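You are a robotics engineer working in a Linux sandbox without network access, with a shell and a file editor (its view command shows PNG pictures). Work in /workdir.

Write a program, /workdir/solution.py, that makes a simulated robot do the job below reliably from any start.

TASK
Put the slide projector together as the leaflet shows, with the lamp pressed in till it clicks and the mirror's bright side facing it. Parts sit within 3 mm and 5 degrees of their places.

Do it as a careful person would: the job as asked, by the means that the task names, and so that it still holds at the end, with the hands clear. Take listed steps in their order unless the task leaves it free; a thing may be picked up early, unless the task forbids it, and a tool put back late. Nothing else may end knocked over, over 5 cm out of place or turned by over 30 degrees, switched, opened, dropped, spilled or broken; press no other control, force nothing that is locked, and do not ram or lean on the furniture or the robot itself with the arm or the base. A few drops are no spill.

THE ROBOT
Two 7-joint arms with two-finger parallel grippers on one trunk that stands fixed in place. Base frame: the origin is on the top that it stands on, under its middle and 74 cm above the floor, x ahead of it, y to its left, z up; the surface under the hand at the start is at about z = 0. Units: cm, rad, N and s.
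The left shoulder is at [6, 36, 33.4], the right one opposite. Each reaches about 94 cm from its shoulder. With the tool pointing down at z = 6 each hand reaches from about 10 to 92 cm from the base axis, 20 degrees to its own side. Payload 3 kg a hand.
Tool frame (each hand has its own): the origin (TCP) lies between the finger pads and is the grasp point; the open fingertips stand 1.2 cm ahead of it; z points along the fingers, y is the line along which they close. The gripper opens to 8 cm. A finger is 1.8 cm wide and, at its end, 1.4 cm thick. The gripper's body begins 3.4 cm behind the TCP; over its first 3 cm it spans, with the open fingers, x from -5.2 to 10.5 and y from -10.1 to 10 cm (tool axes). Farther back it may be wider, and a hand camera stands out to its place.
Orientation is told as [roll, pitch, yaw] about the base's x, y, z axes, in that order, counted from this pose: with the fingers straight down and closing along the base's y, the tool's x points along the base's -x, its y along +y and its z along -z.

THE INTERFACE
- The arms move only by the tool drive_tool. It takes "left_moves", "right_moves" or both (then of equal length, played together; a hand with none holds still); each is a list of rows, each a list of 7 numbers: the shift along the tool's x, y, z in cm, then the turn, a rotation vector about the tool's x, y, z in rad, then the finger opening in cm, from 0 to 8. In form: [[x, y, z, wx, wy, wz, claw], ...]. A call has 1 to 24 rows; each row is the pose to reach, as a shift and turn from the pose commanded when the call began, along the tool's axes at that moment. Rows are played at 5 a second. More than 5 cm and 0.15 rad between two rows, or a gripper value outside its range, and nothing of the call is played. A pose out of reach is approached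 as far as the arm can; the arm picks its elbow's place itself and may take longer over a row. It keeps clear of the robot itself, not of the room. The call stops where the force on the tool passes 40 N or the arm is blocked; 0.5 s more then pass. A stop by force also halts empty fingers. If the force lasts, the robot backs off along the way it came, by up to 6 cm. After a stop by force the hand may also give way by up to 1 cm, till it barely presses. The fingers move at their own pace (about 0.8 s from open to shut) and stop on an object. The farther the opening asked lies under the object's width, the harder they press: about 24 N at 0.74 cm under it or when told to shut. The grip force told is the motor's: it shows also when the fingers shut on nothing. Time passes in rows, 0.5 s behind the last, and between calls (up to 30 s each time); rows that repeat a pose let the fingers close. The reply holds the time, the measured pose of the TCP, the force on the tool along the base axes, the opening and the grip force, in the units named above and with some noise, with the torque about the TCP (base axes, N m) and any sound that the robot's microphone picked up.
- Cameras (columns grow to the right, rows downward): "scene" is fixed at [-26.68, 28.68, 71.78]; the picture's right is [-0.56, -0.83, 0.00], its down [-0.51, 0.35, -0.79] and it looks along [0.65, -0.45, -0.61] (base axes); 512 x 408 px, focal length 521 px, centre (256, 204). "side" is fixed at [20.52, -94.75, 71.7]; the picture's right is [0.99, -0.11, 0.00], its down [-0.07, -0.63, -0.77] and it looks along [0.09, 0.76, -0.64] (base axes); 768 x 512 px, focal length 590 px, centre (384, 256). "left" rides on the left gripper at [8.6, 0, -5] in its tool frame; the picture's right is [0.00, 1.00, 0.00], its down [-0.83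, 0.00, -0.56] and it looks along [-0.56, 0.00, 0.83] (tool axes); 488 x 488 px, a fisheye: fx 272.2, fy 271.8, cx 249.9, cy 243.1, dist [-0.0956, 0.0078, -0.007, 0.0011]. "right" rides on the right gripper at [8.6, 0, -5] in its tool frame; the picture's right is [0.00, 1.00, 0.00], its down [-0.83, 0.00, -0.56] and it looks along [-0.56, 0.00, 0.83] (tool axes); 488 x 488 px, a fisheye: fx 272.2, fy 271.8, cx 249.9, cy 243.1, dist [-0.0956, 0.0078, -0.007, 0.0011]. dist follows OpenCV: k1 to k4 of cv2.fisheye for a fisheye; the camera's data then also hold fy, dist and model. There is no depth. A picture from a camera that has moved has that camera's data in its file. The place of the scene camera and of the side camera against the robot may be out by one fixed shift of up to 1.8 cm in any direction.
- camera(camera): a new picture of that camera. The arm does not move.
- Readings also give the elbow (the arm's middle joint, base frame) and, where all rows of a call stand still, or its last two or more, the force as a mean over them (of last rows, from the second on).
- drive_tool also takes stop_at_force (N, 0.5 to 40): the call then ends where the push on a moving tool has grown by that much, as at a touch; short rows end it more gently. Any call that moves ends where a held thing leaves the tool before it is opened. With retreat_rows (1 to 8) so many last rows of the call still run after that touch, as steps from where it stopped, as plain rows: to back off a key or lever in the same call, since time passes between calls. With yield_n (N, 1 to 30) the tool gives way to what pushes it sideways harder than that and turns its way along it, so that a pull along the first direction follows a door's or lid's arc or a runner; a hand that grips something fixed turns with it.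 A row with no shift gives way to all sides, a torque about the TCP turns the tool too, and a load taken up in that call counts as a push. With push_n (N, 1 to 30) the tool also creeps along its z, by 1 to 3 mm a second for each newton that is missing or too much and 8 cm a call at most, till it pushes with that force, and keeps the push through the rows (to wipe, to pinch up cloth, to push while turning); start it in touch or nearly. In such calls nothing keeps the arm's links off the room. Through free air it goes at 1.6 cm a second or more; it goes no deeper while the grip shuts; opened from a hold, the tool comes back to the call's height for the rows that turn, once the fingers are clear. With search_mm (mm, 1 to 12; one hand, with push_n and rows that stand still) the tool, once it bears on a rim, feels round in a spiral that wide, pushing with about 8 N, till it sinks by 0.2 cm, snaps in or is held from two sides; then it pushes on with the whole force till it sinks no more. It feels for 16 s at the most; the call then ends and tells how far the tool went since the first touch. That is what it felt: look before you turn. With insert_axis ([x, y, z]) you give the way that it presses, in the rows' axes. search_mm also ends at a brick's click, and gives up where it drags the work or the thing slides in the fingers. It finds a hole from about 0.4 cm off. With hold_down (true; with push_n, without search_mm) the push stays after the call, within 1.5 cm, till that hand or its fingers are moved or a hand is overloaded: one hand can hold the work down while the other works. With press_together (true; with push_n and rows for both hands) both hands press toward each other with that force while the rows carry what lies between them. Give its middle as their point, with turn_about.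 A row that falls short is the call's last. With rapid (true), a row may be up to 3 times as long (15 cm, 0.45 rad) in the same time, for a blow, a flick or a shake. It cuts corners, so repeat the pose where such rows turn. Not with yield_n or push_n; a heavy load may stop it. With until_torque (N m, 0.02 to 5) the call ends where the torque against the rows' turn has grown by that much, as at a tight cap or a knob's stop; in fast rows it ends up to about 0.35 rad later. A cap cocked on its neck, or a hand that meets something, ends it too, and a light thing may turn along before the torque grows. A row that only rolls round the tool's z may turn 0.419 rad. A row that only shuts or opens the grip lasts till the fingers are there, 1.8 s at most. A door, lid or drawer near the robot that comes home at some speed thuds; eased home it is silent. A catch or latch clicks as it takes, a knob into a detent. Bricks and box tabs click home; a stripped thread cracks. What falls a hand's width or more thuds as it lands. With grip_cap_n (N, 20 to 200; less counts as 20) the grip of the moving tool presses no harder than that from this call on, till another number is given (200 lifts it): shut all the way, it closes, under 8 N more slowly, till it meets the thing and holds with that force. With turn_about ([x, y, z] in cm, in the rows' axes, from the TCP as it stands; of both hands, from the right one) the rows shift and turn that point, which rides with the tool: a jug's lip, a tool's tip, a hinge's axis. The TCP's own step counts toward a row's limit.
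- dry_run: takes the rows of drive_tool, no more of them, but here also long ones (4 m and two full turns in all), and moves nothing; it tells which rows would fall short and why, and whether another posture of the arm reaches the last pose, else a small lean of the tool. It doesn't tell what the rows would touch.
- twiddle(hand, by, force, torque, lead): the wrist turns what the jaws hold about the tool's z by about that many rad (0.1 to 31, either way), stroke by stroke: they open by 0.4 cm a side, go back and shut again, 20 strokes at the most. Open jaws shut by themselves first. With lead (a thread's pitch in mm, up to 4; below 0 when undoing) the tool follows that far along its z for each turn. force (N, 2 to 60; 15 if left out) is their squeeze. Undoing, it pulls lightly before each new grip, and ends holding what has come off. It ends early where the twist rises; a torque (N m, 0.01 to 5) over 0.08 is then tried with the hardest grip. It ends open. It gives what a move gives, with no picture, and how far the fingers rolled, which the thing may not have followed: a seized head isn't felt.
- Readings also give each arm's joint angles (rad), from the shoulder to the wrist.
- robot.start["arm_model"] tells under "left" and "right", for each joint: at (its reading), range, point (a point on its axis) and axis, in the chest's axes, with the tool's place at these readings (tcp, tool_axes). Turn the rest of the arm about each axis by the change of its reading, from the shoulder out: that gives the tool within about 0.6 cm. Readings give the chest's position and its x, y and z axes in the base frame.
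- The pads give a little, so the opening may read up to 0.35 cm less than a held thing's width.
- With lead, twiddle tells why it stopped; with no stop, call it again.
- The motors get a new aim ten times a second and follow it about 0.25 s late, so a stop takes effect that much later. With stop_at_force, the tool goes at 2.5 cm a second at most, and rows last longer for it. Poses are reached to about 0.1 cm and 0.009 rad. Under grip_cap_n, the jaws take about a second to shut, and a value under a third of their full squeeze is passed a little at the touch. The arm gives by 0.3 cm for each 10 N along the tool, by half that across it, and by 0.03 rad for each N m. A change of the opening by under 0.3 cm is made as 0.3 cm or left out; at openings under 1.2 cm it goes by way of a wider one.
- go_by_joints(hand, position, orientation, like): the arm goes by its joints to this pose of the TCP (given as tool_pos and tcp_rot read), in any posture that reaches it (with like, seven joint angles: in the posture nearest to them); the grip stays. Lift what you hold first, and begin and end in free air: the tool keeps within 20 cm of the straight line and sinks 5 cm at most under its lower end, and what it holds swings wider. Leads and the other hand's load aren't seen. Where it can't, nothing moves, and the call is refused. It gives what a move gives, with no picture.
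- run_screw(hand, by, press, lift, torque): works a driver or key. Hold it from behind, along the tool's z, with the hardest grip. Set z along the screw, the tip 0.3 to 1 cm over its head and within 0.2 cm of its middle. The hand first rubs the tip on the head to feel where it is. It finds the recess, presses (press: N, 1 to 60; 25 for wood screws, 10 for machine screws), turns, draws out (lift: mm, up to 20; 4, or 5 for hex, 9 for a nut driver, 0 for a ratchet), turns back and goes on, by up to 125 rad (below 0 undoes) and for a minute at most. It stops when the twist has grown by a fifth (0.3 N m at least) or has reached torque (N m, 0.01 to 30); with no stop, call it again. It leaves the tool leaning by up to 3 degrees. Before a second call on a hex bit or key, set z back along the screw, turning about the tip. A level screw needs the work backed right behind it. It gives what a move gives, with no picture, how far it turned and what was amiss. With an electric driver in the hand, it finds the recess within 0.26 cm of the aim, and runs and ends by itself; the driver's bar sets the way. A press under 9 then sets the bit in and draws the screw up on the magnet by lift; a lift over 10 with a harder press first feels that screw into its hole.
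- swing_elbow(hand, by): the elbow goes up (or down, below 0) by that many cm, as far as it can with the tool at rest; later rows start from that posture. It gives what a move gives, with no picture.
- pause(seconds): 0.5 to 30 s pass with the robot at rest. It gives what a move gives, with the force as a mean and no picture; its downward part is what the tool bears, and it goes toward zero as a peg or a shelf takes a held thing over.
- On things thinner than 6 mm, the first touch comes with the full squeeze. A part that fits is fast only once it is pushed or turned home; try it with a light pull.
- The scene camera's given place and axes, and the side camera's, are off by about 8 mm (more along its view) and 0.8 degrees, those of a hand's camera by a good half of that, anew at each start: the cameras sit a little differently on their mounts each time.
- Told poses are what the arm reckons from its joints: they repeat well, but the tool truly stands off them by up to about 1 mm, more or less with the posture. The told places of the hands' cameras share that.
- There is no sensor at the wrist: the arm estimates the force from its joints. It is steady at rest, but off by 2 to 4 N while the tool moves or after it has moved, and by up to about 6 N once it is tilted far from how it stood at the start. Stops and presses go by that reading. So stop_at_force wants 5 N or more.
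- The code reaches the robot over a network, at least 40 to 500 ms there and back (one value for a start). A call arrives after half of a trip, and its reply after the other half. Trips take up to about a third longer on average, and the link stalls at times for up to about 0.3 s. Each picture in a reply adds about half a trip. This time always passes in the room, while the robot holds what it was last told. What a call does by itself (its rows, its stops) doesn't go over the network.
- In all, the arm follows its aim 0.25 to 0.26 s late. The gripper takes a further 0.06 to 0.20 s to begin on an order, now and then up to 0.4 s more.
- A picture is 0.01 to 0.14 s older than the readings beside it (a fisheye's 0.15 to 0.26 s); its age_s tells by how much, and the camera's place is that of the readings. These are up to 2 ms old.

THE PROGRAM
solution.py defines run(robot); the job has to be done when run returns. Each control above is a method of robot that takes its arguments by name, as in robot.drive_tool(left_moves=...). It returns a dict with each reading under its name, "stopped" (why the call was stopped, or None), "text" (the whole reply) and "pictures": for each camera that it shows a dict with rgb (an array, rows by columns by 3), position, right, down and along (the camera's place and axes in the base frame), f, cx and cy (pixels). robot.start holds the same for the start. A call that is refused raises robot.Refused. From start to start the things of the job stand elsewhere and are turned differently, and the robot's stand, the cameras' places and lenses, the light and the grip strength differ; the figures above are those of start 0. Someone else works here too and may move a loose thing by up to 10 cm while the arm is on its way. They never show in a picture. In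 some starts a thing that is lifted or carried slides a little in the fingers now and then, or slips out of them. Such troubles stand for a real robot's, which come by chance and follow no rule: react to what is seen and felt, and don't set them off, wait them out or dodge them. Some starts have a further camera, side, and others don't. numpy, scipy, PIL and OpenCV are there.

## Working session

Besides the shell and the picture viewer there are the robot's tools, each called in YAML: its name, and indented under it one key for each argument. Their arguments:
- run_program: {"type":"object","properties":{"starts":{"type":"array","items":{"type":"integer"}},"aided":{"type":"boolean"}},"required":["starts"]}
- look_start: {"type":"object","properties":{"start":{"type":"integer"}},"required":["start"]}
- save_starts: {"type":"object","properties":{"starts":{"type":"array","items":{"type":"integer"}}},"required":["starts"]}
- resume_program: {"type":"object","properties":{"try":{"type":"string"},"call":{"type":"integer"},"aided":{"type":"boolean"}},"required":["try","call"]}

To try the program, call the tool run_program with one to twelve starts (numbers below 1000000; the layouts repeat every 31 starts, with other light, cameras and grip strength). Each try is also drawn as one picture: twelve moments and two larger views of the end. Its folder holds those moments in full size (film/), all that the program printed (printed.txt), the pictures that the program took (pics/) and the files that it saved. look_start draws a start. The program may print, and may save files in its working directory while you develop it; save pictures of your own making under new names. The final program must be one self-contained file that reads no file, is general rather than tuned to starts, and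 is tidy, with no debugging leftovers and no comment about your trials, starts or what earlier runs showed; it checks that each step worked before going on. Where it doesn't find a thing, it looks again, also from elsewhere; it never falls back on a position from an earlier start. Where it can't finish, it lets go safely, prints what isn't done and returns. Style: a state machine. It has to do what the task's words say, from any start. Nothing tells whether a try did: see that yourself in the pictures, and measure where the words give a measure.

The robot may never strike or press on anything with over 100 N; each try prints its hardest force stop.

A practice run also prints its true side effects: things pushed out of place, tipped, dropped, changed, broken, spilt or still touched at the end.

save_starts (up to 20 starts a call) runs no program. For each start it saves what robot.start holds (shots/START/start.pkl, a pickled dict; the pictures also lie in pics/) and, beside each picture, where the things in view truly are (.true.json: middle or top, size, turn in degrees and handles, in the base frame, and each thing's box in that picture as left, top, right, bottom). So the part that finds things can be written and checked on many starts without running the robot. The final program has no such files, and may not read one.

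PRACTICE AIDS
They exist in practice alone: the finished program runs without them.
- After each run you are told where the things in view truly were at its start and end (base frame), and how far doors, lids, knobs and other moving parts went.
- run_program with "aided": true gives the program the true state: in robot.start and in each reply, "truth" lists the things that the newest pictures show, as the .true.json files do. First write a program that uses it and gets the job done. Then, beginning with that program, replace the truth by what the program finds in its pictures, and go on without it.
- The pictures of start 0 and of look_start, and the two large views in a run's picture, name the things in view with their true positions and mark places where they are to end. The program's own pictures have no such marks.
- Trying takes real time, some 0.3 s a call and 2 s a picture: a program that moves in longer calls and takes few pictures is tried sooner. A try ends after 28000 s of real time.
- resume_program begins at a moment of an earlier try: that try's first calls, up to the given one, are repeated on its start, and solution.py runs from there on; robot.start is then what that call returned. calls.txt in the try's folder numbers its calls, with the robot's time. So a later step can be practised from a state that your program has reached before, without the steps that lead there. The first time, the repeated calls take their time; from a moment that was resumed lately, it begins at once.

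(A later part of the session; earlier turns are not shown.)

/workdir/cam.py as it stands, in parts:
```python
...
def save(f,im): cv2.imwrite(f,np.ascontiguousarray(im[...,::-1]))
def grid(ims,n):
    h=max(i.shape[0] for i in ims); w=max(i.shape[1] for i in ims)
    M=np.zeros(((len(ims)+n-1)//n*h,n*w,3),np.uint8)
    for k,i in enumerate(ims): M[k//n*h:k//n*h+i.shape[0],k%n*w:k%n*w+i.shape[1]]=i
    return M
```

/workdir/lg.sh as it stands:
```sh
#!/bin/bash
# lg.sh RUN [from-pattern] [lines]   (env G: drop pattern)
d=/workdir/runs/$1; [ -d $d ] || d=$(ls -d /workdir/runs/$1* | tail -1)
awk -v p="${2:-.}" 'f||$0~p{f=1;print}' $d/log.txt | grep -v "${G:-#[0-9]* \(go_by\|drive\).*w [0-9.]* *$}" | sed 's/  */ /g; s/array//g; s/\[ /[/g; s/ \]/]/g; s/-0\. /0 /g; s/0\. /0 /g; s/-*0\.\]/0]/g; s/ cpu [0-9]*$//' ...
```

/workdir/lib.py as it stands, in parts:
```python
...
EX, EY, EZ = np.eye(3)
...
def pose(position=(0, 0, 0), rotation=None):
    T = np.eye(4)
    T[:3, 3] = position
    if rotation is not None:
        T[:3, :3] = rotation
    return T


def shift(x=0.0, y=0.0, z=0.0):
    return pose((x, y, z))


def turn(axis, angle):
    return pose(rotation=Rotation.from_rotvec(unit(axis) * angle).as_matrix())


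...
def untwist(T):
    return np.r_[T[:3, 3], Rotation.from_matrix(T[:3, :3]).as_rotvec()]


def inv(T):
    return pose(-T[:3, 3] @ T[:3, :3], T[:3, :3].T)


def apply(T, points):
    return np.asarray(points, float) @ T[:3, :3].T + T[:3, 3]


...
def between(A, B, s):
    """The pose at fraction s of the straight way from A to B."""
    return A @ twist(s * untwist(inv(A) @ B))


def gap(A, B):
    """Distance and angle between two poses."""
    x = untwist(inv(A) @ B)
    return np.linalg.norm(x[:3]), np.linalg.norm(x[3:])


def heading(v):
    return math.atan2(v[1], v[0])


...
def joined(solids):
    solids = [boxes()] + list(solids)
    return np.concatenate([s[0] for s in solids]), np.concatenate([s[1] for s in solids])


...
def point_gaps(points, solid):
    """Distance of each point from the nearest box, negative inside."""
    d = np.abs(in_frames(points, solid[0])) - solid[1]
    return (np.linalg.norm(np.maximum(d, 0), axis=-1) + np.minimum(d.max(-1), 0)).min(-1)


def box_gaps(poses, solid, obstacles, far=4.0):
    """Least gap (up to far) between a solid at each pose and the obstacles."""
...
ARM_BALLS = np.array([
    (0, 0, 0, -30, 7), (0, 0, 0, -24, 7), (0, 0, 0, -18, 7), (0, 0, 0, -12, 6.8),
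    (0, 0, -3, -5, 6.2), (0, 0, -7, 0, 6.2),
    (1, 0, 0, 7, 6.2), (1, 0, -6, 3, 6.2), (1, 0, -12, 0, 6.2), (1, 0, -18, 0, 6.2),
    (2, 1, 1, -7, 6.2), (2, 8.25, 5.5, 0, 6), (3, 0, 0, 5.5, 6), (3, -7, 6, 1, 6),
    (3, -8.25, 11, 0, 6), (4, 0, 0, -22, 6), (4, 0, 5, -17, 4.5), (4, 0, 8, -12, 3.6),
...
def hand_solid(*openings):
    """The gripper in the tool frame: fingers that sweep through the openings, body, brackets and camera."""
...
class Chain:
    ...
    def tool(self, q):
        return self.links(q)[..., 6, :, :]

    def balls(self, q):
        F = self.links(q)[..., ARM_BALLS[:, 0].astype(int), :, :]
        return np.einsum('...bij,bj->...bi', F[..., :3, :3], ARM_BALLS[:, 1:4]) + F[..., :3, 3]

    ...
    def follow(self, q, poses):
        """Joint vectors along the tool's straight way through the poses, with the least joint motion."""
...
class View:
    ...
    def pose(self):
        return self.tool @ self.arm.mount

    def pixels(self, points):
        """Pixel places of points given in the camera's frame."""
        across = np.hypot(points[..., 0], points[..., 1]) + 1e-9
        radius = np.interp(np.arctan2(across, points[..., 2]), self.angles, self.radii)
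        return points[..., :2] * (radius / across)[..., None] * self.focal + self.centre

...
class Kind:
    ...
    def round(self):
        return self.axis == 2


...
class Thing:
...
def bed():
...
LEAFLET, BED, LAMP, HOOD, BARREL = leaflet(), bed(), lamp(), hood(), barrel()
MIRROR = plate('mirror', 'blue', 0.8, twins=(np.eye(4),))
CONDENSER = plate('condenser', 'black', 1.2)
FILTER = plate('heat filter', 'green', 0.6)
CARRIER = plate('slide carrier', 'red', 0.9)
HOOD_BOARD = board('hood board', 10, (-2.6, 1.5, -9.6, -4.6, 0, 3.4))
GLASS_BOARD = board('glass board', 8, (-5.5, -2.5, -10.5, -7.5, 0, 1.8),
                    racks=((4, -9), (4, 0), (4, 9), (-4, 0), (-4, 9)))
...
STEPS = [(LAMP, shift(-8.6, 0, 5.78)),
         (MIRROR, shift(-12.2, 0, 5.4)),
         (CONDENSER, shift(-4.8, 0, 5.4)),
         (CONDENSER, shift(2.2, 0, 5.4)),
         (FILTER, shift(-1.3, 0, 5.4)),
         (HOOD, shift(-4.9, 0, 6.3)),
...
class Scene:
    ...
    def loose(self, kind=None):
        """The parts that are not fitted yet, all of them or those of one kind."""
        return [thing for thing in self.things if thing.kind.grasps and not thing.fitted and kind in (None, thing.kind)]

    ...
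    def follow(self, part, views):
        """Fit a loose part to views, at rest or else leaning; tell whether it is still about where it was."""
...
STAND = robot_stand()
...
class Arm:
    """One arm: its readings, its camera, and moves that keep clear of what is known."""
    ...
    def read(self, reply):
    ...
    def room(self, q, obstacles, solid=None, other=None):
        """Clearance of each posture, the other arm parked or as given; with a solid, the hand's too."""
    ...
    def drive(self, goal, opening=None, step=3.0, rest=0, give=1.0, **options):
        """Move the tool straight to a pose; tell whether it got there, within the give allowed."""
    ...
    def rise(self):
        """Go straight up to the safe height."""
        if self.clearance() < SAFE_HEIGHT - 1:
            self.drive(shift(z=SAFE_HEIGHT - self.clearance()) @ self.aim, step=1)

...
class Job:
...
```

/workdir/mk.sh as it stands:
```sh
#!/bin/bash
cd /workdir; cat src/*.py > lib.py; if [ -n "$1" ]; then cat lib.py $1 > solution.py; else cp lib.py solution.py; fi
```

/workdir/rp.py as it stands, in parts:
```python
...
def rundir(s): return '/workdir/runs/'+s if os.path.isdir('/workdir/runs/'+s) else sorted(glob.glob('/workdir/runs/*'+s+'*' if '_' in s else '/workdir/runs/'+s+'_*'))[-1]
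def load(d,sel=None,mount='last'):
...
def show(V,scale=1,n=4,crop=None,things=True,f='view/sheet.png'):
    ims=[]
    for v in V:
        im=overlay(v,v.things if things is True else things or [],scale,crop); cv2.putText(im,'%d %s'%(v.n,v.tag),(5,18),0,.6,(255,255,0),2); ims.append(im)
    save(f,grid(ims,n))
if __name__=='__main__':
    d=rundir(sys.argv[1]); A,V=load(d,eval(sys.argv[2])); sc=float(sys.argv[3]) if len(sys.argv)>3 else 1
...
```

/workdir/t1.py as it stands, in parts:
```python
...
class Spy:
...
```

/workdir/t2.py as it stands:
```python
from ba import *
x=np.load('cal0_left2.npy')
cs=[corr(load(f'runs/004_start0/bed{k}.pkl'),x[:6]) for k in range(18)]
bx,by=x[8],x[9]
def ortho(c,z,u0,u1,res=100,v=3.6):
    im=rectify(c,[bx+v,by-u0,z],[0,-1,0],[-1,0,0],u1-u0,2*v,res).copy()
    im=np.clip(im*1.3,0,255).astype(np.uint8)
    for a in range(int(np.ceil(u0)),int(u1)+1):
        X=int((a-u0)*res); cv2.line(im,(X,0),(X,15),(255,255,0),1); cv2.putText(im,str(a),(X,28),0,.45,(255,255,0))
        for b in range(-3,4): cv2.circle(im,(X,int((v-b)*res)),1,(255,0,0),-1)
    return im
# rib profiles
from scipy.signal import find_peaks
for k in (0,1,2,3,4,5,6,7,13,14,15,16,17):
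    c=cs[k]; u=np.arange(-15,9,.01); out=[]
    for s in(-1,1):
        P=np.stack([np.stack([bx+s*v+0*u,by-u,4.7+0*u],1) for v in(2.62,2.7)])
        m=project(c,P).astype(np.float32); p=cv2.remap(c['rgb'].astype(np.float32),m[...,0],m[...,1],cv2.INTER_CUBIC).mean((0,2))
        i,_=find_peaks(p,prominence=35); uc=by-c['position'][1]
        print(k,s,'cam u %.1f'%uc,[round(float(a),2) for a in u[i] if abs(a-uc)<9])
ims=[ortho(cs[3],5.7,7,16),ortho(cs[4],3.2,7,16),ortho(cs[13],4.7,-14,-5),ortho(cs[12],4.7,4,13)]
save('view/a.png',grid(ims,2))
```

run_program:
  starts: [172,169]
  aided: true

```text
start 172: the program ran to its end; ended at 618 s after 347 calls; force stops 0; side effects: none; picture: runs/044_start172/film.png
truly, at the start (base frame, cm): lamp mirror middle [42.7, 16.5, 4.3], turned -90.0 degrees; condenser lens middle [42.7, 8.5, 4.3], turned -90.0 degrees; heat filter middle [33.7, 16.5, 4.3], turned -90.0 degrees; condenser lens middle [33.7, 8.5, 4.3], turned -90.0 degrees; slide carrier middle [24.7, 8.5, 4.3], turned -90.0 degrees; lens barrel middle [45.1, -28.9, 2.1], turned -162.0 degrees; lamp hood middle [18.0, -19.1, 5.1], turned 96.0 degrees; projector lamp middle [38.1, 25.3, 1.3], turned 5.0 degrees; projector leaflet middle [61.1, -17.9, 13.3], turned -92.0 degrees; projector bed middle [33.7, -15.0, 2.9], turned -90.0 degrees; projector glass board middle [33.7, 12.5, 1.1], turned -90.0 degrees; projector hood board middle [31.7, -47.3, 1.7], turned -85.0 degrees
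truly, at the end (base frame, cm): lamp mirror middle [33.7, -2.8, 5.9], turned -90.0 degrees; condenser lens middle [33.6, -17.2, 5.9], turned -90.0 degrees; heat filter middle [33.7, -13.7, 5.9], turned -90.0 degrees; condenser lens middle [33.7, -10.2, 5.9], turned -90.0 degrees; slide carrier middle [33.6, -21.2, 5.9], turned -90.0 degrees; lens barrel middle [33.7, -26.9, 5.4], turned -90.0 degrees; lamp hood middle [33.7, -10.1, 7.5], turned -90.0 degrees; projector lamp middle [33.7, -6.4, 5.8], turned -26.0 degrees
truly, parts that move: record player platter turns from 0 (shut) to 360 (open) degrees: -0 at the start, -0 to -0 on the way, -0 at the end
lamp: fitted
mirror: fitted
condenser: it has slipped out of the fingers
condenser: fitted
condenser: fitted
heat filter: fitted
hood: fitted
slide carrier: fitted
lens barrel: fitted
The projector is assembled.

start 169: the program ran to its end; ended at 692 s after 390 calls; force stops 0; side effects: none; picture: runs/044_start169/film.png
truly, at the start (base frame, cm): lamp mirror middle [40.7, 11.2, 4.3], turned -96.0 degrees; condenser lens middle [39.9, 3.3, 4.3], turned -96.0 degrees; heat filter middle [31.7, 12.1, 4.3], turned -96.0 degrees; condenser lens middle [30.9, 4.2, 4.3], turned -96.0 degrees; slide carrier middle [22.0, 5.1, 4.3], turned -96.0 degrees; lens barrel middle [19.1, -28.3, 2.1], turned 96.0 degrees; lamp hood middle [27.1, -47.5, 5.9], turned 71.0 degrees; projector lamp middle [46.3, -12.9, 1.3], turned -160.0 degrees; projector leaflet middle [60.8, -21.8, 13.3], turned -88.0 degrees; projector glass board middle [31.3, 8.2, 1.1], turned -96.0 degrees; projector hood board middle [33.3, -49.7, 1.7], turned -92.0 degrees; projector bed middle [33.7, -20.0, 2.9], turned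 -90.0 degrees
truly, at the end (base frame, cm): lamp mirror middle [33.7, -7.8, 5.9], turned -90.0 degrees; condenser lens middle [33.7, -15.2, 5.9], turned -90.0 degrees; heat filter middle [33.7, -18.7, 5.9], turned -90.0 degrees; condenser lens middle [33.7, -22.2, 5.9], turned -90.0 degrees; slide carrier middle [33.7, -26.2, 5.9], turned -90.0 degrees; lens barrel middle [33.7, -31.9, 5.4], turned -90.0 degrees; lamp hood middle [33.6, -15.1, 7.5], turned -90.0 degrees; projector lamp middle [33.7, -11.4, 5.8], turned -17.0 degrees
truly, parts that move: record player platter turns from 0 (shut) to 360 (open) degrees: -0 at the start, -0 to -0 on the way, -0 at the end
lamp: fitted
mirror: fitted
condenser: fitted
condenser: fitted
heat filter: fitted
hood: fitted
slide carrier: fitted
lens barrel: it has slipped out of the fingers
lens barrel: fitted
The projector is assembled.
```

```bash
cd /workdir; ls runs/044_start172/v*.pkl | sed 's/.*\///' | tr '\n' ' '; echo; cat > tail_rs.py <<'E'

# ---- resume: state from a logged view of the same start ----
def resume(robot, pkl, n, fix=None, state='seek'):
    st=pickle.load(open(f'/workdir/shots/{n%31}/start.pkl','rb')); now=dict(robot.start)
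    spy=Spy(robot); spy.start={**st,**{k:v for k,v in now.items() if k!='pictures'}}
    spy.start['pictures']={s:robot.camera(camera=s)['pictures'][s] for s in('left','right')}
    j=JOB[0]=Job(spy); import glob
    R=[pickle.load(open(f,'rb')) for f in sorted(glob.glob(pkl.rsplit('/',1)[0]+'/v*.pkl'))]
    for a in j.arms: a.mount=[r['mount'] for r in R if r['side']==a.side][-1]; a.opening=min(8,a.width)
    r=pickle.load(open(glob.glob(pkl)[0],'rb')); K={k.name:k for k in(BED,LEAFLET,LAMP,HOOD,BARREL,MIRROR,CONDENSER,FILTER,CARRIER,HOOD_BOARD,GLASS_BOARD)}
    j.scene.things=[Thing(K[k],P,f) for k,P,f in r['things']]; j.bed=[t for t in j.scene.things if t.kind is BED][0]
    for k,(kd,goal) in enumerate(STEPS):
        m=[t for t in j.scene.things if t.fitted and t.kind is kd and gap(t.pose,j.bed.pose@goal)[0]<1]
        j.fitted[k]=m[0] if m else None
    j.part=j.scene.loose(j.kind)[0]; j.clicked=True
    first=fix(j) if fix else None
    j.survey=first or getattr(j,state); j.run()
E
cat tail.py tail_rs.py > t1.py; cat >> t1.py <<'E'
def run(robot):
    def fix(j):
        j.scene.things.remove(j.part)
        for a in j.arms: a.rise()
    resume(robot,'/workdir/runs/044_start172/VVV*.pkl',172,fix)
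E
python - <<'E'
import pickle,glob
for f in sorted(glob.glob('/workdir/runs/044_start172/v*.pkl')):
    r=pickle.load(open(f,'rb'))
    if r['step']==5:
        v=f.split('/')[-1][:4]; print(f); s=open('/workdir/t1.py').read().replace('VVV',v); open('/workdir/t1.py','w').write(s); break
E
./mk.sh t1.py
```

```text
v000_survey.pkl v001_survey.pkl v002_survey.pkl v003_survey.pkl v004_calibrate.pkl v005_calibrate.pkl v006_calibrate.pkl v007_calibrate.pkl v008_calibrate.pkl v009_calibrate.pkl v010_approach.pkl v011_checkgrip.pkl v012_checkgrip.pkl v013_approach.pkl v014_checkgrip.pkl v015_checkgrip.pkl v016_inspect.pkl v017_approach.pkl v018_checkgrip.pkl v019_checkgrip.pkl v020_inspect.pkl v021_approach.pkl v022_seek.pkl v023_seek.pkl v024_approach.pkl v025_checkgrip.pkl v026_checkgrip.pkl v027_inspect.pkl v028_approach.pkl v029_checkgrip.pkl v030_checkgrip.pkl v031_checkgrip.pkl v032_approach.pkl v033_checkgrip.pkl v034_checkgrip.pkl v035_inspect.pkl v036_approach.pkl v037_checkgrip.pkl v038_checkgrip.pkl v039_inspect.pkl v040_approach.pkl v041_checkgrip.pkl v042_checkgrip.pkl v043_inspect.pkl v044_approach.pkl v045_checkgrip.pkl v046_checkgrip.pkl v047_inspect.pkl v048_approach.pkl v049_checkgrip.pkl v050_checkgrip.pkl v051_feel.pkl v052_inspect.pkl v053_review.pkl 
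/workdir/runs/044_start172/v040_approach.pkl
```

resume_program:
  try: "043_start172"
  call: 216
  aided: true

```text
start 172: the program ran to its end; ended at 924 s after 278 calls; force stops 1, the hardest at 40 N; side effects: none; picture: runs/045_start172/film.png
truly, at the start (base frame, cm): lamp mirror middle [42.7, 16.5, 4.3], turned -90.0 degrees; condenser lens middle [42.7, 8.5, 4.3], turned -90.0 degrees; heat filter middle [33.7, 16.5, 4.3], turned -90.0 degrees; condenser lens middle [33.7, 8.5, 4.3], turned -90.0 degrees; slide carrier middle [24.7, 8.5, 4.3], turned -90.0 degrees; lens barrel middle [45.1, -28.9, 2.1], turned -162.0 degrees; lamp hood middle [18.0, -19.1, 5.1], turned 96.0 degrees; projector lamp middle [38.1, 25.3, 1.3], turned 5.0 degrees; projector leaflet middle [61.1, -17.9, 13.3], turned -92.0 degrees; projector bed middle [33.7, -15.0, 2.9], turned -90.0 degrees; projector glass board middle [33.7, 12.5, 1.1], turned -90.0 degrees; projector hood board middle [31.7, -47.3, 1.7], turned -85.0 degrees
truly, at the end (base frame, cm): lamp mirror middle [33.7, -2.8, 5.9], turned -90.0 degrees; condenser lens middle [33.7, -10.2, 5.9], turned -90.0 degrees; heat filter middle [33.7, -13.7, 5.9], turned -90.0 degrees; condenser lens middle [33.7, -17.2, 5.9], turned -90.0 degrees; slide carrier middle [33.7, -21.2, 5.9], turned -90.0 degrees; lens barrel middle [33.7, -26.9, 5.4], turned -90.0 degrees; lamp hood middle [33.6, -10.1, 7.5], turned -90.0 degrees; projector lamp middle [33.7, -6.4, 5.8], turned -87.0 degrees
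truly, parts that move: record player platter turns from 0 (shut) to 360 (open) degrees: -0 at the start, -0 to -0 on the way, -0 at the end
hood: it hung badly and was laid down
hood: the jaws missed it
hood: it has slipped out of the fingers
hood: it has slipped out of the fingers
hood: fitted
slide carrier: fitted
lens barrel: it does not go in
lens barrel: fitted
The projector is assembled.
```

```bash
cd /workdir; G='#[0-9]* go_by.*w [0-9.]* *$' ./lg.sh 045_start172 . 175
```

```text
seek hood
 #2 drive r t373 [25.86 -9.25 16.76] F [-1. 2. -1.] w 6.6 
 view 0
 search hood 0.54 (([9.16, -16.6 , 3.5]), ([-0.54, 0.84, 0])) 3s
 #5 drive r t379 [15. -9.31 19.25] F [0 2. -1.] w 6.6 
 view 1
 follow hood True 0.52 0.52 [9.14 -16.61 3.5] tilt 0.00 moved 0.02 0.01
choose hood
make_room hood
 move hood right relay w 3.6 rough [0 -5. 0] [-0.32 0.76 0.56] take [9.14 -16.61 8.5] [-0.3 -0.57 -0.76] 3.6 DRAG [16.07 -12.61 3.5] 3.1372676788802423
approach hood
 #9 drive r t398 [9.09 -16.61 21.45] F [1. 4. -1.] w 3.6 
 #10 drive r t399 [9.09 -16.61 21.45] F [1. 4. -1.] w 3.6 
 view 2
 follow hood True 0.43 0.43 [9.09 -16.57 3.5] tilt 0.00 moved 0.06 0.00
drag hood
 #13 drive r t401 [9.09 -16.61 21.45] F [1. 4. -1.] w 3.6 
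 #14 drive r t406 [9.1 -16.54 10.53] F [1. 3. 1.] w 3.6 
 #15 drive r t410 [9.06 -16.57 8.5] F [0 2. 1.] w 3.6 TOUCH 
 #16 drive r t413 [15.85 -12.74 8.49] F [-6. 0 11.] w 3.58 
 #17 drive r t416 [15.9 -12.88 16.32] F [0 2. -3.] w 3.6 
seek hood
 #23 drive l t427 [17.09 -7.74 20.27] F [1. 0 1.] w 0.0 
 view 3
 search hood 0.17 (([18.1 , -11.38, 8.34]), ([-0.9 , 0.42, -0.09])) 2s
 #29 drive r t437 [25.54 -12.18 18.61] F [0 1. 0] w 3.6 
 view 4
 search hood 0.19 (([-8.07, 9.81, 8.03]), ([-0.66, 0.75, 0.03])) 5s
 #33 drive l t449 [50.05 6.96 19.76] F [0 0 1.] w 0.0 
 view 5
 search hood 0.41 (([16.89, -13.77, 3.57]), ([-0.95, 0.32, 0])) 4s
 #36 drive l t456 [20.31 -13.73 14.79] F [1. 0 2.] w 0.0 
 view 6
 follow hood True 0.42 0.61 [15.19 -13.09 3.5] tilt 0.00 moved 1.83 0.03
choose hood
make_room hood
 move hood left relay w 3.6 rough [0 -4.7 0] [0 1. 0] take [15.18 -13.1 8.2] [0 0 -1.] 3.6 DRAG [15.19 -9.09 3.5] -2.466900403277981
approach hood
 #41 drive l t476 [15.15 -13.06 21.21] F [0 0 2.] w 3.6 
 #42 drive l t477 [15.16 -13.06 21.21] F [0 0 2.] w 3.6 
 view 7
 follow hood True 0.57 0.57 [15.22 -13.04 3.5] tilt 0.00 moved 0.06 0.00
drag hood
 #45 drive l t479 [15.26 -13.02 21.21] F [0 0 1.] w 3.6 
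 #46 drive l t484 [15.26 -13.02 10.24] F [1. 1. 1.] w 3.6 
 #47 drive l t488 [15.25 -13.03 8.19] F [-1. 1. 1.] w 3.6 TOUCH 
 #48 drive l t490 [15.2 -9.14 8.17] F [2. -2. 7.] w 3.6 
 #49 drive l t492 [15.15 -9.05 13.94] F [1. 1. 1.] w 3.6 
seek hood
 #52 drive l t496 [27.82 -9.03 16.73] F [-3. 0 1.] w 3.6 
 view 8
 search hood 0.52 (([15.16, -9.93, 3.73]), ([1. , -0.08, -0.03])) 3s
 #55 drive l t503 [19.04 -9.02 14.78] F [0 -2. 1.] w 3.6 
 view 9
 follow hood True 0.50 0.49 [14.74 -10.01 3.49] tilt 0.00 moved 0.49 0.06
choose hood
make_room hood
 move hood left relay w 3.6 rough [0 -4.7 0] [0 1. 0] take [14.74 -10.02 8.19] [0 0 -1.] 3.6 DRAG [14.74 -14.01 3.49] -1.073813309237907
approach hood
 #58 drive l t519 [14.8 -9.99 21.2] F [0 0 0] w 3.6 
 #59 drive l t520 [14.8 -9.99 21.21] F [0 0 0] w 3.6 
 view 10
 follow hood True 0.47 0.47 [14.75 -10.01 3.5] tilt 0.00 moved 0.02 0.00
drag hood
 #62 drive l t522 [14.8 -9.99 21.21] F [0 0 0] w 3.6 
 #63 drive l t527 [14.8 -9.95 10.21] F [-1. 0 0] w 3.6 
 #64 drive l t530 [14.81 -10 8.16] F [0 -1. 1.] w 3.6 TOUCH 
 #65 drive l t532 [14.74 -11.99 8.17] F [0 1. 0] w 3.6 STOP the force on the tool passed its limit at 40 N (the readings are from after the stop); th 
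 #66 drive l t534 [14.79 -12.01 14.21] F [1. 1. 0] w 3.6 
seek hood
 #68 drive l t538 [15.74 -11.98 20.95] F [0 2. -2.] w 3.6 
 view 11
 search hood 0.67 (([14.74, -11.44, 3.57]), ([-0.98, 0.19, 0])) 2s
 #71 drive l t544 [25.17 -8.42 18.33] F [-2. 2. 0] w 3.6 
 view 12
 follow hood True 0.68 0.67 [14.75 -11.45 3.51] tilt 0.00 moved 0.06 0.01
choose hood
make_room hood
 move hood left relay w 3.6 rough [0 -4.7 0] [0 1. 0] take [14.76 -11.45 8.21] [0 0 -1.] 3.6 DRAG [16.75 -7.99 3.51] 2.946290042813378
approach hood
 #75 drive l t563 [14.75 -11.4 21.18] F [-1. 0 0] w 3.6 
 #76 drive l t564 [14.75 -11.4 21.18] F [-1. 0 0] w 3.6 
 view 13
 follow hood True 0.59 0.59 [14.85 -11.43 3.5] tilt 0.00 moved 0.10 0.00
drag hood
 #79 drive l t566 [14.83 -11.39 21.18] F [-1. 1. 1.] w 3.6 
 #80 drive l t571 [14.84 -11.4 10.26] F [0 0 0] w 3.6 
 #81 drive l t574 [14.78 -11.41 8.17] F [-1. 2. 1.] w 3.6 TOUCH 
 #82 drive l t576 [16.78 -8.06 8.18] F [-2. -1. 8.] w 3.6 
 #83 drive l t578 [16.81 -7.97 13.88] F [0 -1. 0] w 3.6 
seek hood
 #87 drive r t588 [19.59 1.36 18.54] F [0 2. 0] w 3.6 
 view 14
 search hood 0.57 (([16.65, -8.55, 3.52]), ([-0.98, 0.21, 0])) 3s
 #94 drive l t602 [16.66 -8.56 15.29] F [1. -1. 0] w 3.6 
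 view 15
 follow hood True 0.60 0.59 [16.57 -8.54 3.5] tilt 0.00 moved 0.07 0.00
choose hood
 move hood left relay w 3.4 rough [-3.7 -0.42 5.26] [0 0.93 -0.36] take [19.1 -14.46 3.92] [0.08 0.35 -0.93] 5.2 put [58.42 23.29 9.16] [-0.93 0 -0.36] 4.4
approach hood
 #97 drive l t612 [19.09 -14.48 16.86] F [1. 2. 1.] w 5.21 
 #98 drive l t613 [19.09 -14.48 16.86] F [1. 1. 0] w 5.21 
 view 16
 follow hood True 0.54 0.53 [16.6 -8.58 3.51] tilt 0.00 moved 0.05 0.00
grasp hood
 #101 drive l t615 [19.12 -14.57 16.87] F [1. 1. 0] w 5.21 
 #102 drive l t620 [19.12 -14.51 5.89] F [0 0 0] w 5.21 
 #103 drive l t622 [19.17 -14.59 3.94] F [0 -1. 3.] w 5.21 
 #104 drive l t624 [19.16 -14.59 3.95] F [0 -1. 3.] w 3.36 
 #105 drive l t625 [19.08 -14.47 5.92] F [-1. -1. -2.] w 3.36 
 #106 drive l t627 [19.17 -14.54 16.91] F [0 0 -2.] w 3.36 
check_grip hood
 #107 drive l t628 [19.18 -14.55 16.89] F [0 0 -2.] w 3.36 
 view 17
 held True 0.51 0.52 [0.03 0.08 -0.02 0 0 0]
carry hood
check_grip hood
 #112 drive l t636 [58.44 23.24 22.14] F [-2. -3. -2.] w 3.36 
 view 18
 held False 0.15 0.16 [0 0 0 0 0 0]
set_down hood
 #115 drive l t644 [58. 26.96 9.31] F [-2. 0 0] w 3.36 
 #116 drive l t646 [57.99 26.96 9.3] F [-2. -1. 1.] w 5.35 
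 #117 drive l t647 [58.03 26.95 11.32] F [-2. 0 -2.] w 5.35 
 #118 drive l t649 [58.01 26.98 21.65] F [-2. 1. 0] w 5.35 
TROUBLE it hung badly and was laid down
recover hood
choose hood
seek hood
 #121 drive l t655 [62.06 24.96 19.72] F [-1. 1. 0] w 5.35 
 view 19
 search hood 0.48 (([57.1 , 30.69, 4.11]), ([-0.01, 1. , 0.02])) 3s
 #124 drive l t661 [57.04 30.69 15.82] F [0 -2. 2.] w 5.35 
 view 20
 follow hood True 0.44 0.36 [57.4 30.76 3.87] tilt 0.10 moved 0.39 0.09
choose hood
 move hood right relay w 3.4 rough [-3.7 0 5.45] [0 0.61 -0.8] take [51.99 27.04 3.35] [0.85 0 -0.52] 5.2 put [55.38 24.37 9.35] [-0.43 0.43 -0.8] 4.4
approach hood
 #132 drive r t680 [51.98 27.04 16.32] F [-1. 1. 1.] w 5.21 
 #133 drive r t681 [51.98 27.04 16.33] F [-1. 1. 1.] w 5.21 
 view 21
 follow hood True 0.47 0.44 [57.4 30.65 3.82] tilt 0.08 moved 0.12 0.08
grasp hood
 #136 drive r t682 [51.99 26.8 16.31] F [-1. 2. 0] w 5.21 
 #137 drive r t688 [52.09 26.7 5.38] F [-1. 1. 1.] w 5.21 
 #138 drive r t690 [52.04 26.81 3.32] F [-1. 0 1.] w 5.21 
 #139 drive r t693 [52.04 26.8 3.29] F [-1. 0 1.] w 0.0 
 #140 drive r t694 [52.04 26.8 3.29] F [-1. 0 1.] w 5.21 
 #141 drive r t696 [52.03 26.67 5.31] F [0 1. -1.] w 5.21 
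 #142 drive r t697 [52.07 26.8 16.36] F [0 0 0] w 5.21 
TROUBLE the jaws missed it
recover hood
choose hood
seek hood
 #148 drive l t708 [64.54 31.5 19.72] F [-2. 2. 0] w 5.35 
 view 22
 search hood 0.60 (([57.53, 30.65, 3.86]), ([-0., 1., 0])) 2s
 #151 drive l t714 [59.25 27.02 14.89] F [0 0 1.] w 5.35 
 view 23
 follow hood True 0.62 0.62 [57.55 30.62 3.9] tilt 0.00 moved 0.05 0.00
choose hood
 move hood left final w 7.0 [0 0 2.95] [-0.3 0 -0.96] take [57.55 30.62 6.85] [0 -0.3 -0.96] 8.0 put [33.65 -10.1 9.28] [0 0.29 -0.96] 8
approach hood
 #155 drive l t725 [57.56 30.63 19.88] F [-1. -2. -1.] w 7.97 
 #156 drive l t726 [57.56 30.63 19.88] F [-1. -2. 0] w 7.97 
 view 24
 follow hood True 0.66 0.65 [57.45 30.6 3.91] tilt 0.00 moved 0.10 0.00
grasp hood
 #159 drive l t728 [57.46 30.63 19.86] F [0 0 -1.] w 7.97 
 #160 drive l t733 [57.43 30.59 8.84] F [0 0 0] w 7.97 
 #161 drive l t735 [57.46 30.58 6.84] F [-2. -1. 2.] w 7.97 
 #162 drive l t737 [57.46 30.58 6.85] F [-3. 0 3.] w 6.96 
 #163 drive l t738 [57.46 30.56 8.83] F [-1. 1. -3.] w 6.96 
 #164 drive l t740 [57.43 30.59 17.76] F [-1. -2. 0] w 4.99 STOP the held thing left the tool; the commanded pose is now the measured one 
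TROUBLE it has slipped out of the fingers
```

```bash
cd /workdir; G='#[0-9]* \(go_by\|drive\).*w [0-9.]* *$' ./lg.sh 045_start172 "#164" 50 | cut -c1-150; cat > e47.py <<'E'
from rp import *
A,V=load(rundir('045_start172'),[10,11])
a=A['left']
for v in V:
    q=v.r['q']; T=v.r['tool']; obs=joined(t.solid for t in v.things if t.kind is not HOOD)
    print(v.n,q,T[:3,3],heading(T[:,0]))
v=V[0]; q=v.r['q']; T=v.r['tool']; obs=joined(t.solid for t in v.things if t.kind is not HOOD)
C=shift(z=8.17-T[2,3])@T; E=pose((14.74,-14.01,8.17))@turn(EZ,-1)@pose(rotation=C[:3,:3])
p=a.chain.follow(q,[C]); p=a.chain.follow(p[-1],[E])
for q in p:
    b=a.chain.balls(q); X=a.chain.tool(q)
    print(q.round(2),'links-stand %.1f'%(point_gaps(b[7:],STAND)-ARM_BALLS[7:,4]).min(),'hand-stand %.1f'%box_gaps(X[None],hand_solid(3.6),STAND,20)[0],'hand-things %.1f'%box_gaps(X[None],hand_solid(3.6),obs,20)[0],'room %.1f'%a.room(q,obs)[0])
show(V+load(rundir('045_start172'),[2,8,12,13])[1],1,3)
E
python e47.py
```

```text
 #164 drive l t740 [57.43 30.59 17.76] F [-1. -2. 0] w 4.99 STOP the held thing left the tool; the commanded pose is now the measured one 
TROUBLE it has slipped out of the fingers
recover hood
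check_grip hood
 view 25
TROUBLE it has slipped out of the fingers
recover hood
choose hood
seek hood
 view 26
 search hood 0.67 (([56.94, 31.44, 3.89]), ([0.2 , 0.98, 0])) 3s
 view 27
 follow hood True 0.62 0.62 [56.93 31.43 3.89] tilt 0.00 moved 0.02 0.00
choose hood
 move hood left final w 7.0 [2. 0 2.95] [0 0 -1.] take [57.33 33.39 6.84] [0 0 -1.] 8.0 put [33.65 -12.1 9.28] [0 0 -1.] 8
approach hood
 view 28
 follow hood True 0.66 0.66 [56.99 31.39 3.9] tilt 0.00 moved 0.07 0.00
grasp hood
check_grip hood
 view 29
 held True 0.34 0.34 [0.08 0.07 -0.09 0 -0.01 0]
carry hood
check_grip hood
 view 30
 held True 0.49 0.50 [-0.02 0.01 0.01 0 0.01 0]
line_up hood
 bedfit [-0.06 0]
lower hood
 #197 drive l t798 [33.7 -12.03 9.26] F [-1. 0 0] w 6.96 TOUCH 
 above 0.05 [0.02 -0.04]
release hood
inspect hood
 view 31
 sits hood True 0.57 0.57 [0 -0.1 0 0.01 0 0] 
advance hood
choose slide carrier
 move slide carrier left final w 5.6 [0 0 1.25] [0.3 0 -0.96] take [24.67 8.47 5.05] [0 0.3 -0.96] 7.4 put [33.66 -21.2 6.69] [0 0.29 -0.96] 6.6
approach slide carrier
 view 32
 follow slide carrier True 0.61 0.59 [24.68 8.51 3.8] tilt 0.00 moved 0.04 0.02
grasp slide carrier
check_grip slide carrier
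 view 33
 held True 0.71 0.71 [0.04 0.07 -0.05 0 -0.01 0]
carry slide carrier
check_grip slide carrier
 view 34
 held True 0.67 0.67 [0.01 0.01 0 0 0 0]
line_up slide carrier
10 [ 1.098 -0.058  0.286  2.478  0.024  0.717 -0.283] [14.8  -9.99 21.21] 1.4935926535897932
11 [0.991 0.026 0.346 2.379 0.19  0.782 1.196] [ 15.74 -11.98  20.95] 3.1395926535897933
[ 1.11  0.29  0.25  2.49 -0.18  0.38 -0.22] links-stand 10.6 hand-stand 3.4 hand-things 5.6 room 5.5
[ 1.09  0.3   0.26  2.47 -0.2   0.39 -0.3 ] links-stand 10.7 hand-stand 2.9 hand-things 5.7 room 5.5
[ 1.08  0.3   0.28  2.46 -0.21  0.39 -0.38] links-stand 10.8 hand-stand 2.4 hand-things 5.8 room 5.5
[ 1.06  0.31  0.29  2.45 -0.23  0.4  -0.46] links-stand 10.9 hand-stand 2.1 hand-things 6.0 room 5.5
[ 1.05  0.32  0.31  2.44 -0.24  0.41 -0.54] links-stand 11.0 hand-stand 2.1 hand-things 6.2 room 5.4
[ 1.03  0.33  0.32  2.42 -0.26  0.42 -0.62] links-stand 11.1 hand-stand 2.1 hand-things 6.5 room 5.4
[ 1.02  0.34  0.34  2.41 -0.27  0.42 -0.7 ] links-stand 11.3 hand-stand 2.1 hand-things 6.6 room 5.4
[ 1.    0.35  0.36  2.4  -0.29  0.43 -0.78] links-stand 11.4 hand-stand 2.3 hand-things 6.9 room 5.4
[ 0.99  0.36  0.37  2.38 -0.3   0.44 -0.86] links-stand 11.6 hand-stand 2.6 hand-things 7.2 room 5.4
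[ 0.97  0.37  0.39  2.37 -0.32  0.45 -0.94] links-stand 11.7 hand-stand 2.9 hand-things 7.6 room 5.4
[ 0.96  0.38  0.4   2.36 -0.33  0.45 -1.02] links-stand 11.9 hand-stand 3.1 hand-things 7.4 room 5.4
```

View /workdir/view/sheet.png

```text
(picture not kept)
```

```bash
cd /workdir; cat > e48.py <<'E'
from rp import *
A,V=load(rundir('045_start172'),[0,1,3,5,8,10,11,12,13,14,15,16])
def wire(v,solid,im,sc,col=(0,255,255)):
    for P,h in zip(*solid):
        h=h.copy()
        if h[2]>20: P=P@shift(z=-h[2]+10); h[2]=10
        C=np.array(list(itertools.product((-1,1),repeat=3)))
        for a,b in itertools.combinations(C,2):
            if (a!=b).sum()==1:
                L=apply(inv(v.pose)@P,np.linspace(a*h,b*h,25)); L=L[L[:,2]>0.2*np.linalg.norm(L,axis=1)]
                if len(L)>1: cv2.polylines(im,[((v.pixels(L)+.5)*sc).astype(np.int32)],False,col,1,cv2.LINE_AA)
if __name__=='__main__':
  ims=[]
  for v in V:
    L=apply(inv(v.pose),[(2,0,8)])
    if L[0,2]<0: continue
    sc=3; im=cv2.resize((255*(v.rgb.clip(0,255)/255)**.55).astype(np.uint8),None,fx=sc,fy=sc,interpolation=cv2.INTER_CUBIC); wire(v,(STAND[0][:3],STAND[1][:3]),im,sc)
    u=(v.pixels(L)[0]*sc).astype(int); r=240
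    if u.min()<60 or u.max()>488*sc-60: continue
    im=cv2.copyMakeBorder(im,r,r,r,r,0); im=np.ascontiguousarray(im[u[1]:u[1]+2*r,u[0]:u[0]+2*r]); cv2.putText(im,'%d %s'%(v.n,v.pose[:3,3].round()),(5,18),0,.6,(255,255,0),2); ims.append(im)
  save('view/sheet.png',grid(ims[:9],3))
E
python e48.py
```

```text
(no output)
```

View /workdir/view/sheet.png

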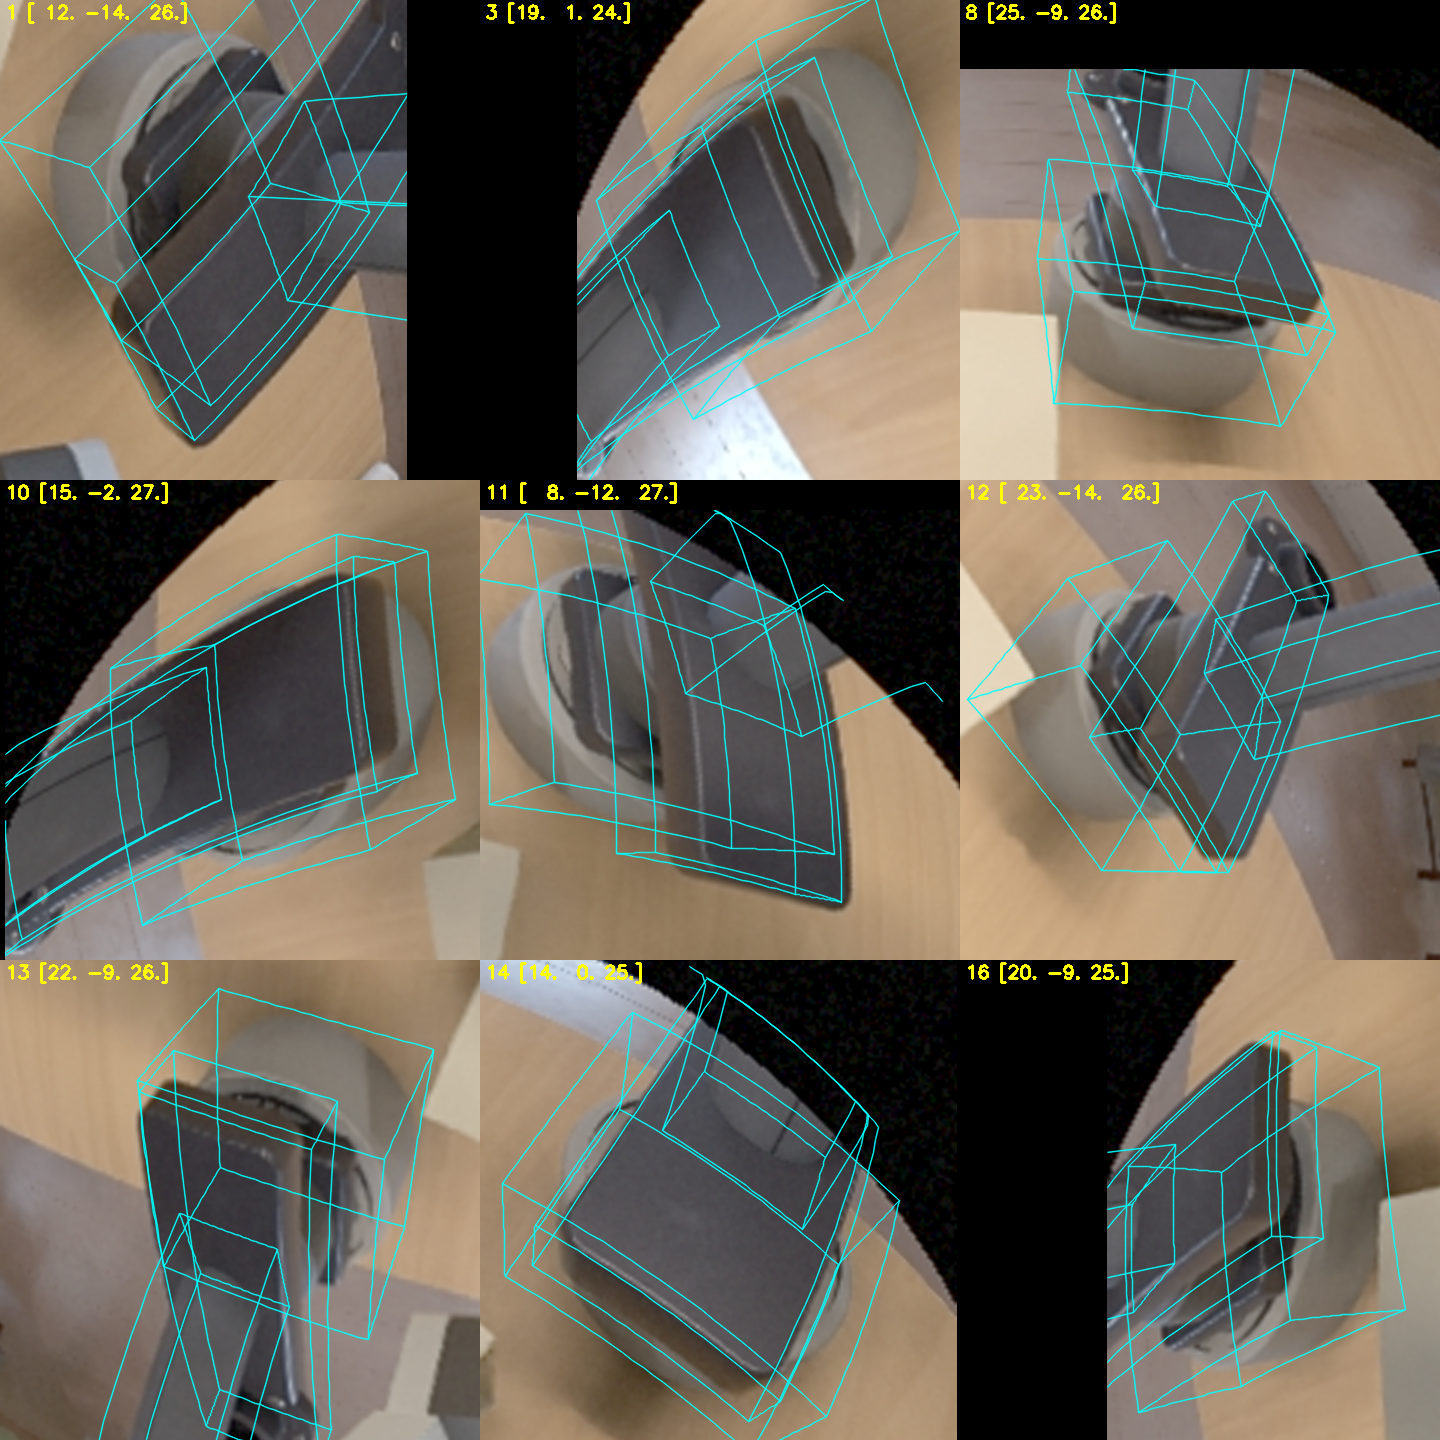

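```bash
cd /workdir; cat > e49.py <<'E'
from e48 import *
from scipy.optimize import least_squares
W={v.n:v for v in V}
def tri(obs):
    def res(P):
        out=[]
        for n,xy in obs.items():
            v=W[n]; u=(v.pixels(apply(inv(v.pose),[(2,0,8)]))[0]*3).astype(int)
            out+=list((v.pixels(apply(inv(v.pose),[P]))[0]+.5)*3-(u-240+np.array(xy)))
        return out
    r=least_squares(res,[6,0,9]); print(r.x,np.array(r.fun).round())
tri({1:(148,322),11:(223,378),12:(218,282),14:(90,272),13:(278,198),16:(290,245),10:(365,292)})
tri({14:(288,415),13:(143,158),10:(345,100),11:(365,425),1:(200,442)})
# rear end of the bright edge, foot of the mast's front
tri({12:(308,80),13:(300,440),8:(152,105)})
E
python e49.py
```

```text
[ 6.928 -2.369 10.484] [ -5.   0.  -0.   6.  -4. -14.  -1.  -1.  -3.   1.   1.  -2.  -7.  -8.]
[ 6.96   2.448 10.523] [-3. -2. -1. -5. -5. -2. -1.  0.  0.  1.]
[-4.822 -2.902 11.179] [-6.  3. -5.  1. -4. -4.]
```

```bash
cd /workdir; grep -n "" runs/045_start172/calls.txt | awk '$2>526 && $2<536' | head; head -3 runs/045_start172/calls.txt; cat tail.py > t2.py; cat >> t2.py <<'E'
def run(robot):
    st=pickle.load(open('/workdir/shots/17/start.pkl','rb')); spy=Spy(robot); spy.start={**st,**{k:v for k,v in robot.start.items() if k!='pictures'}}
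    a=Arm(spy,'left'); a.opening=3.6
    a.drive(shift(z=0.15)@a.tool,step=.2); C=a.aim; E=pose((14.74,-14.01,C[2,3]))@turn(EZ,-1)@pose(rotation=C[:3,:3])
    for s in np.linspace(0,1,21)[1:]:
        x=untwist(inv(a.aim)@between(C,E,s)); r=robot.drive_tool(left_moves=[list(x/2)+[3.6],list(x)+[3.6]],stop_at_force=8); a.read(r); a.aim=between(C,E,s)
        if s>.25 or r['stopped']: print('%.2f'%s,a.tool[:3,3],'%.2f'%heading(a.tool[:,0]),a.force,r['left_torque'],(r['stopped'] or '')[:150])
        if r['stopped']: break
    print(a.joints); pickle.dump((a.tool,a.joints),open('hit.pkl','wb'))
    for c in('scene','side'): robot.camera(camera=c)
E
./mk.sh t2.py
```

```text
281:281 526.6 s drive_tool
282:282 530.0 s drive_tool
283:283 531.8 s drive_tool
284:284 533.9 s drive_tool
1 1.0 s drive_tool
2 2.2 s drive_tool
3 4.5 s go_by_joints
```

resume_program:
  try: "045_start172"
  call: 282
  aided: true

```text
start 172: the program ran to its end; ended at 551 s after 23 calls; force stops 0; side effects: none; picture: runs/046_start172/film.png
truly, at the start (base frame, cm): lamp mirror middle [42.7, 16.5, 4.3], turned -90.0 degrees; condenser lens middle [42.7, 8.5, 4.3], turned -90.0 degrees; heat filter middle [33.7, 16.5, 4.3], turned -90.0 degrees; condenser lens middle [33.7, 8.5, 4.3], turned -90.0 degrees; slide carrier middle [24.7, 8.5, 4.3], turned -90.0 degrees; lens barrel middle [45.1, -28.9, 2.1], turned -162.0 degrees; lamp hood middle [18.0, -19.1, 5.1], turned 96.0 degrees; projector lamp middle [38.1, 25.3, 1.3], turned 5.0 degrees; projector leaflet middle [61.1, -17.9, 13.3], turned -92.0 degrees; projector bed middle [33.7, -15.0, 2.9], turned -90.0 degrees; projector glass board middle [33.7, 12.5, 1.1], turned -90.0 degrees; projector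 hood board middle [31.7, -47.3, 1.7], turned -85.0 degrees
truly, at the end (base frame, cm): lamp mirror middle [33.7, -2.8, 5.9], turned -90.0 degrees; condenser lens middle [33.7, -10.2, 5.9], turned -90.0 degrees; heat filter middle [33.7, -13.7, 5.9], turned -90.0 degrees; condenser lens middle [33.7, -17.2, 5.9], turned -90.0 degrees; slide carrier middle [24.7, 8.5, 4.3], turned -90.0 degrees; lens barrel middle [45.1, -28.9, 2.1], turned -162.0 degrees; lamp hood middle [14.7, -11.3, 3.5], turned 176.0 degrees; projector lamp middle [33.7, -6.4, 5.8], turned -87.0 degrees; projector bed middle [33.7, -15.0, 2.9], turned -90.0 degrees; projector glass board middle [33.7, 12.5, 1.1], turned -90.0 degrees; projector hood board middle [31.7, -47.3, 1.7], turned -85.0 degrees
0.30 [ 14.75 -11.17   8.29] 1.20 [-0.9  1.2  0.4] [-0.15, -0.18, 0.05] 
0.35 [ 14.76 -11.33   8.26] 1.15 [-0.5  1.1  0.8] [-0.1, -0.14, 0.04] 
0.40 [ 14.67 -11.57   8.37] 1.09 [-0.4  1.  -0.1] [-0.11, -0.11, -0.01] 
0.45 [ 14.78 -11.78   8.38] 1.05 [ 0.5  1.5 -0.2] [-0.11, -0.05, -0.03] 
0.50 [ 14.76 -11.98   8.37] 1.00 [-0.8  0.5  0.4] [-0.05, -0.16, -0.06] 
0.55 [ 14.75 -12.15   8.35] 0.95 [-0.3  2.2 -0.7] [-0.19, -0.04, 0.01] 
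0.60 [ 14.7  -12.37   8.32] 0.90 [-0.4  2.   0.6] [-0.14, -0.14, 0.03] 
0.65 [ 14.7  -12.58   8.32] 0.84 [-0.7  1.8  0.3] [-0.1, -0.11, 0.0] 
0.70 [ 14.71 -12.8    8.35] 0.80 [-0.9  1.2  1.6] [-0.02, -0.28, 0.03] 
0.75 [ 14.73 -12.99   8.31] 0.75 [-0.7  1.9  0.6] [-0.14, -0.18, 0.02] 
0.80 [ 14.76 -13.13   8.31] 0.70 [0.7 1.  1.4] [-0.09, 0.04, 0.01] 
0.85 [ 14.74 -13.34   8.32] 0.65 [-1.1  0.3 -0.5] [0.09, -0.11, -0.1] 
0.90 [ 14.65 -13.6    8.32] 0.60 [ 0.2 -0.2  0.7] [0.18, -0.11, 0.01] 
0.95 [ 14.73 -13.76   8.28] 0.55 [ 1.1  1.1 -0.2] [-0.07, 0.0, 0.1] 
1.00 [ 14.7  -13.97   8.28] 0.50 [ 0.4  0.3 -0.4] [0.05, -0.1, 0.0] 
[ 0.94  0.38  0.42  2.36 -0.35  0.46 -0.99]
```

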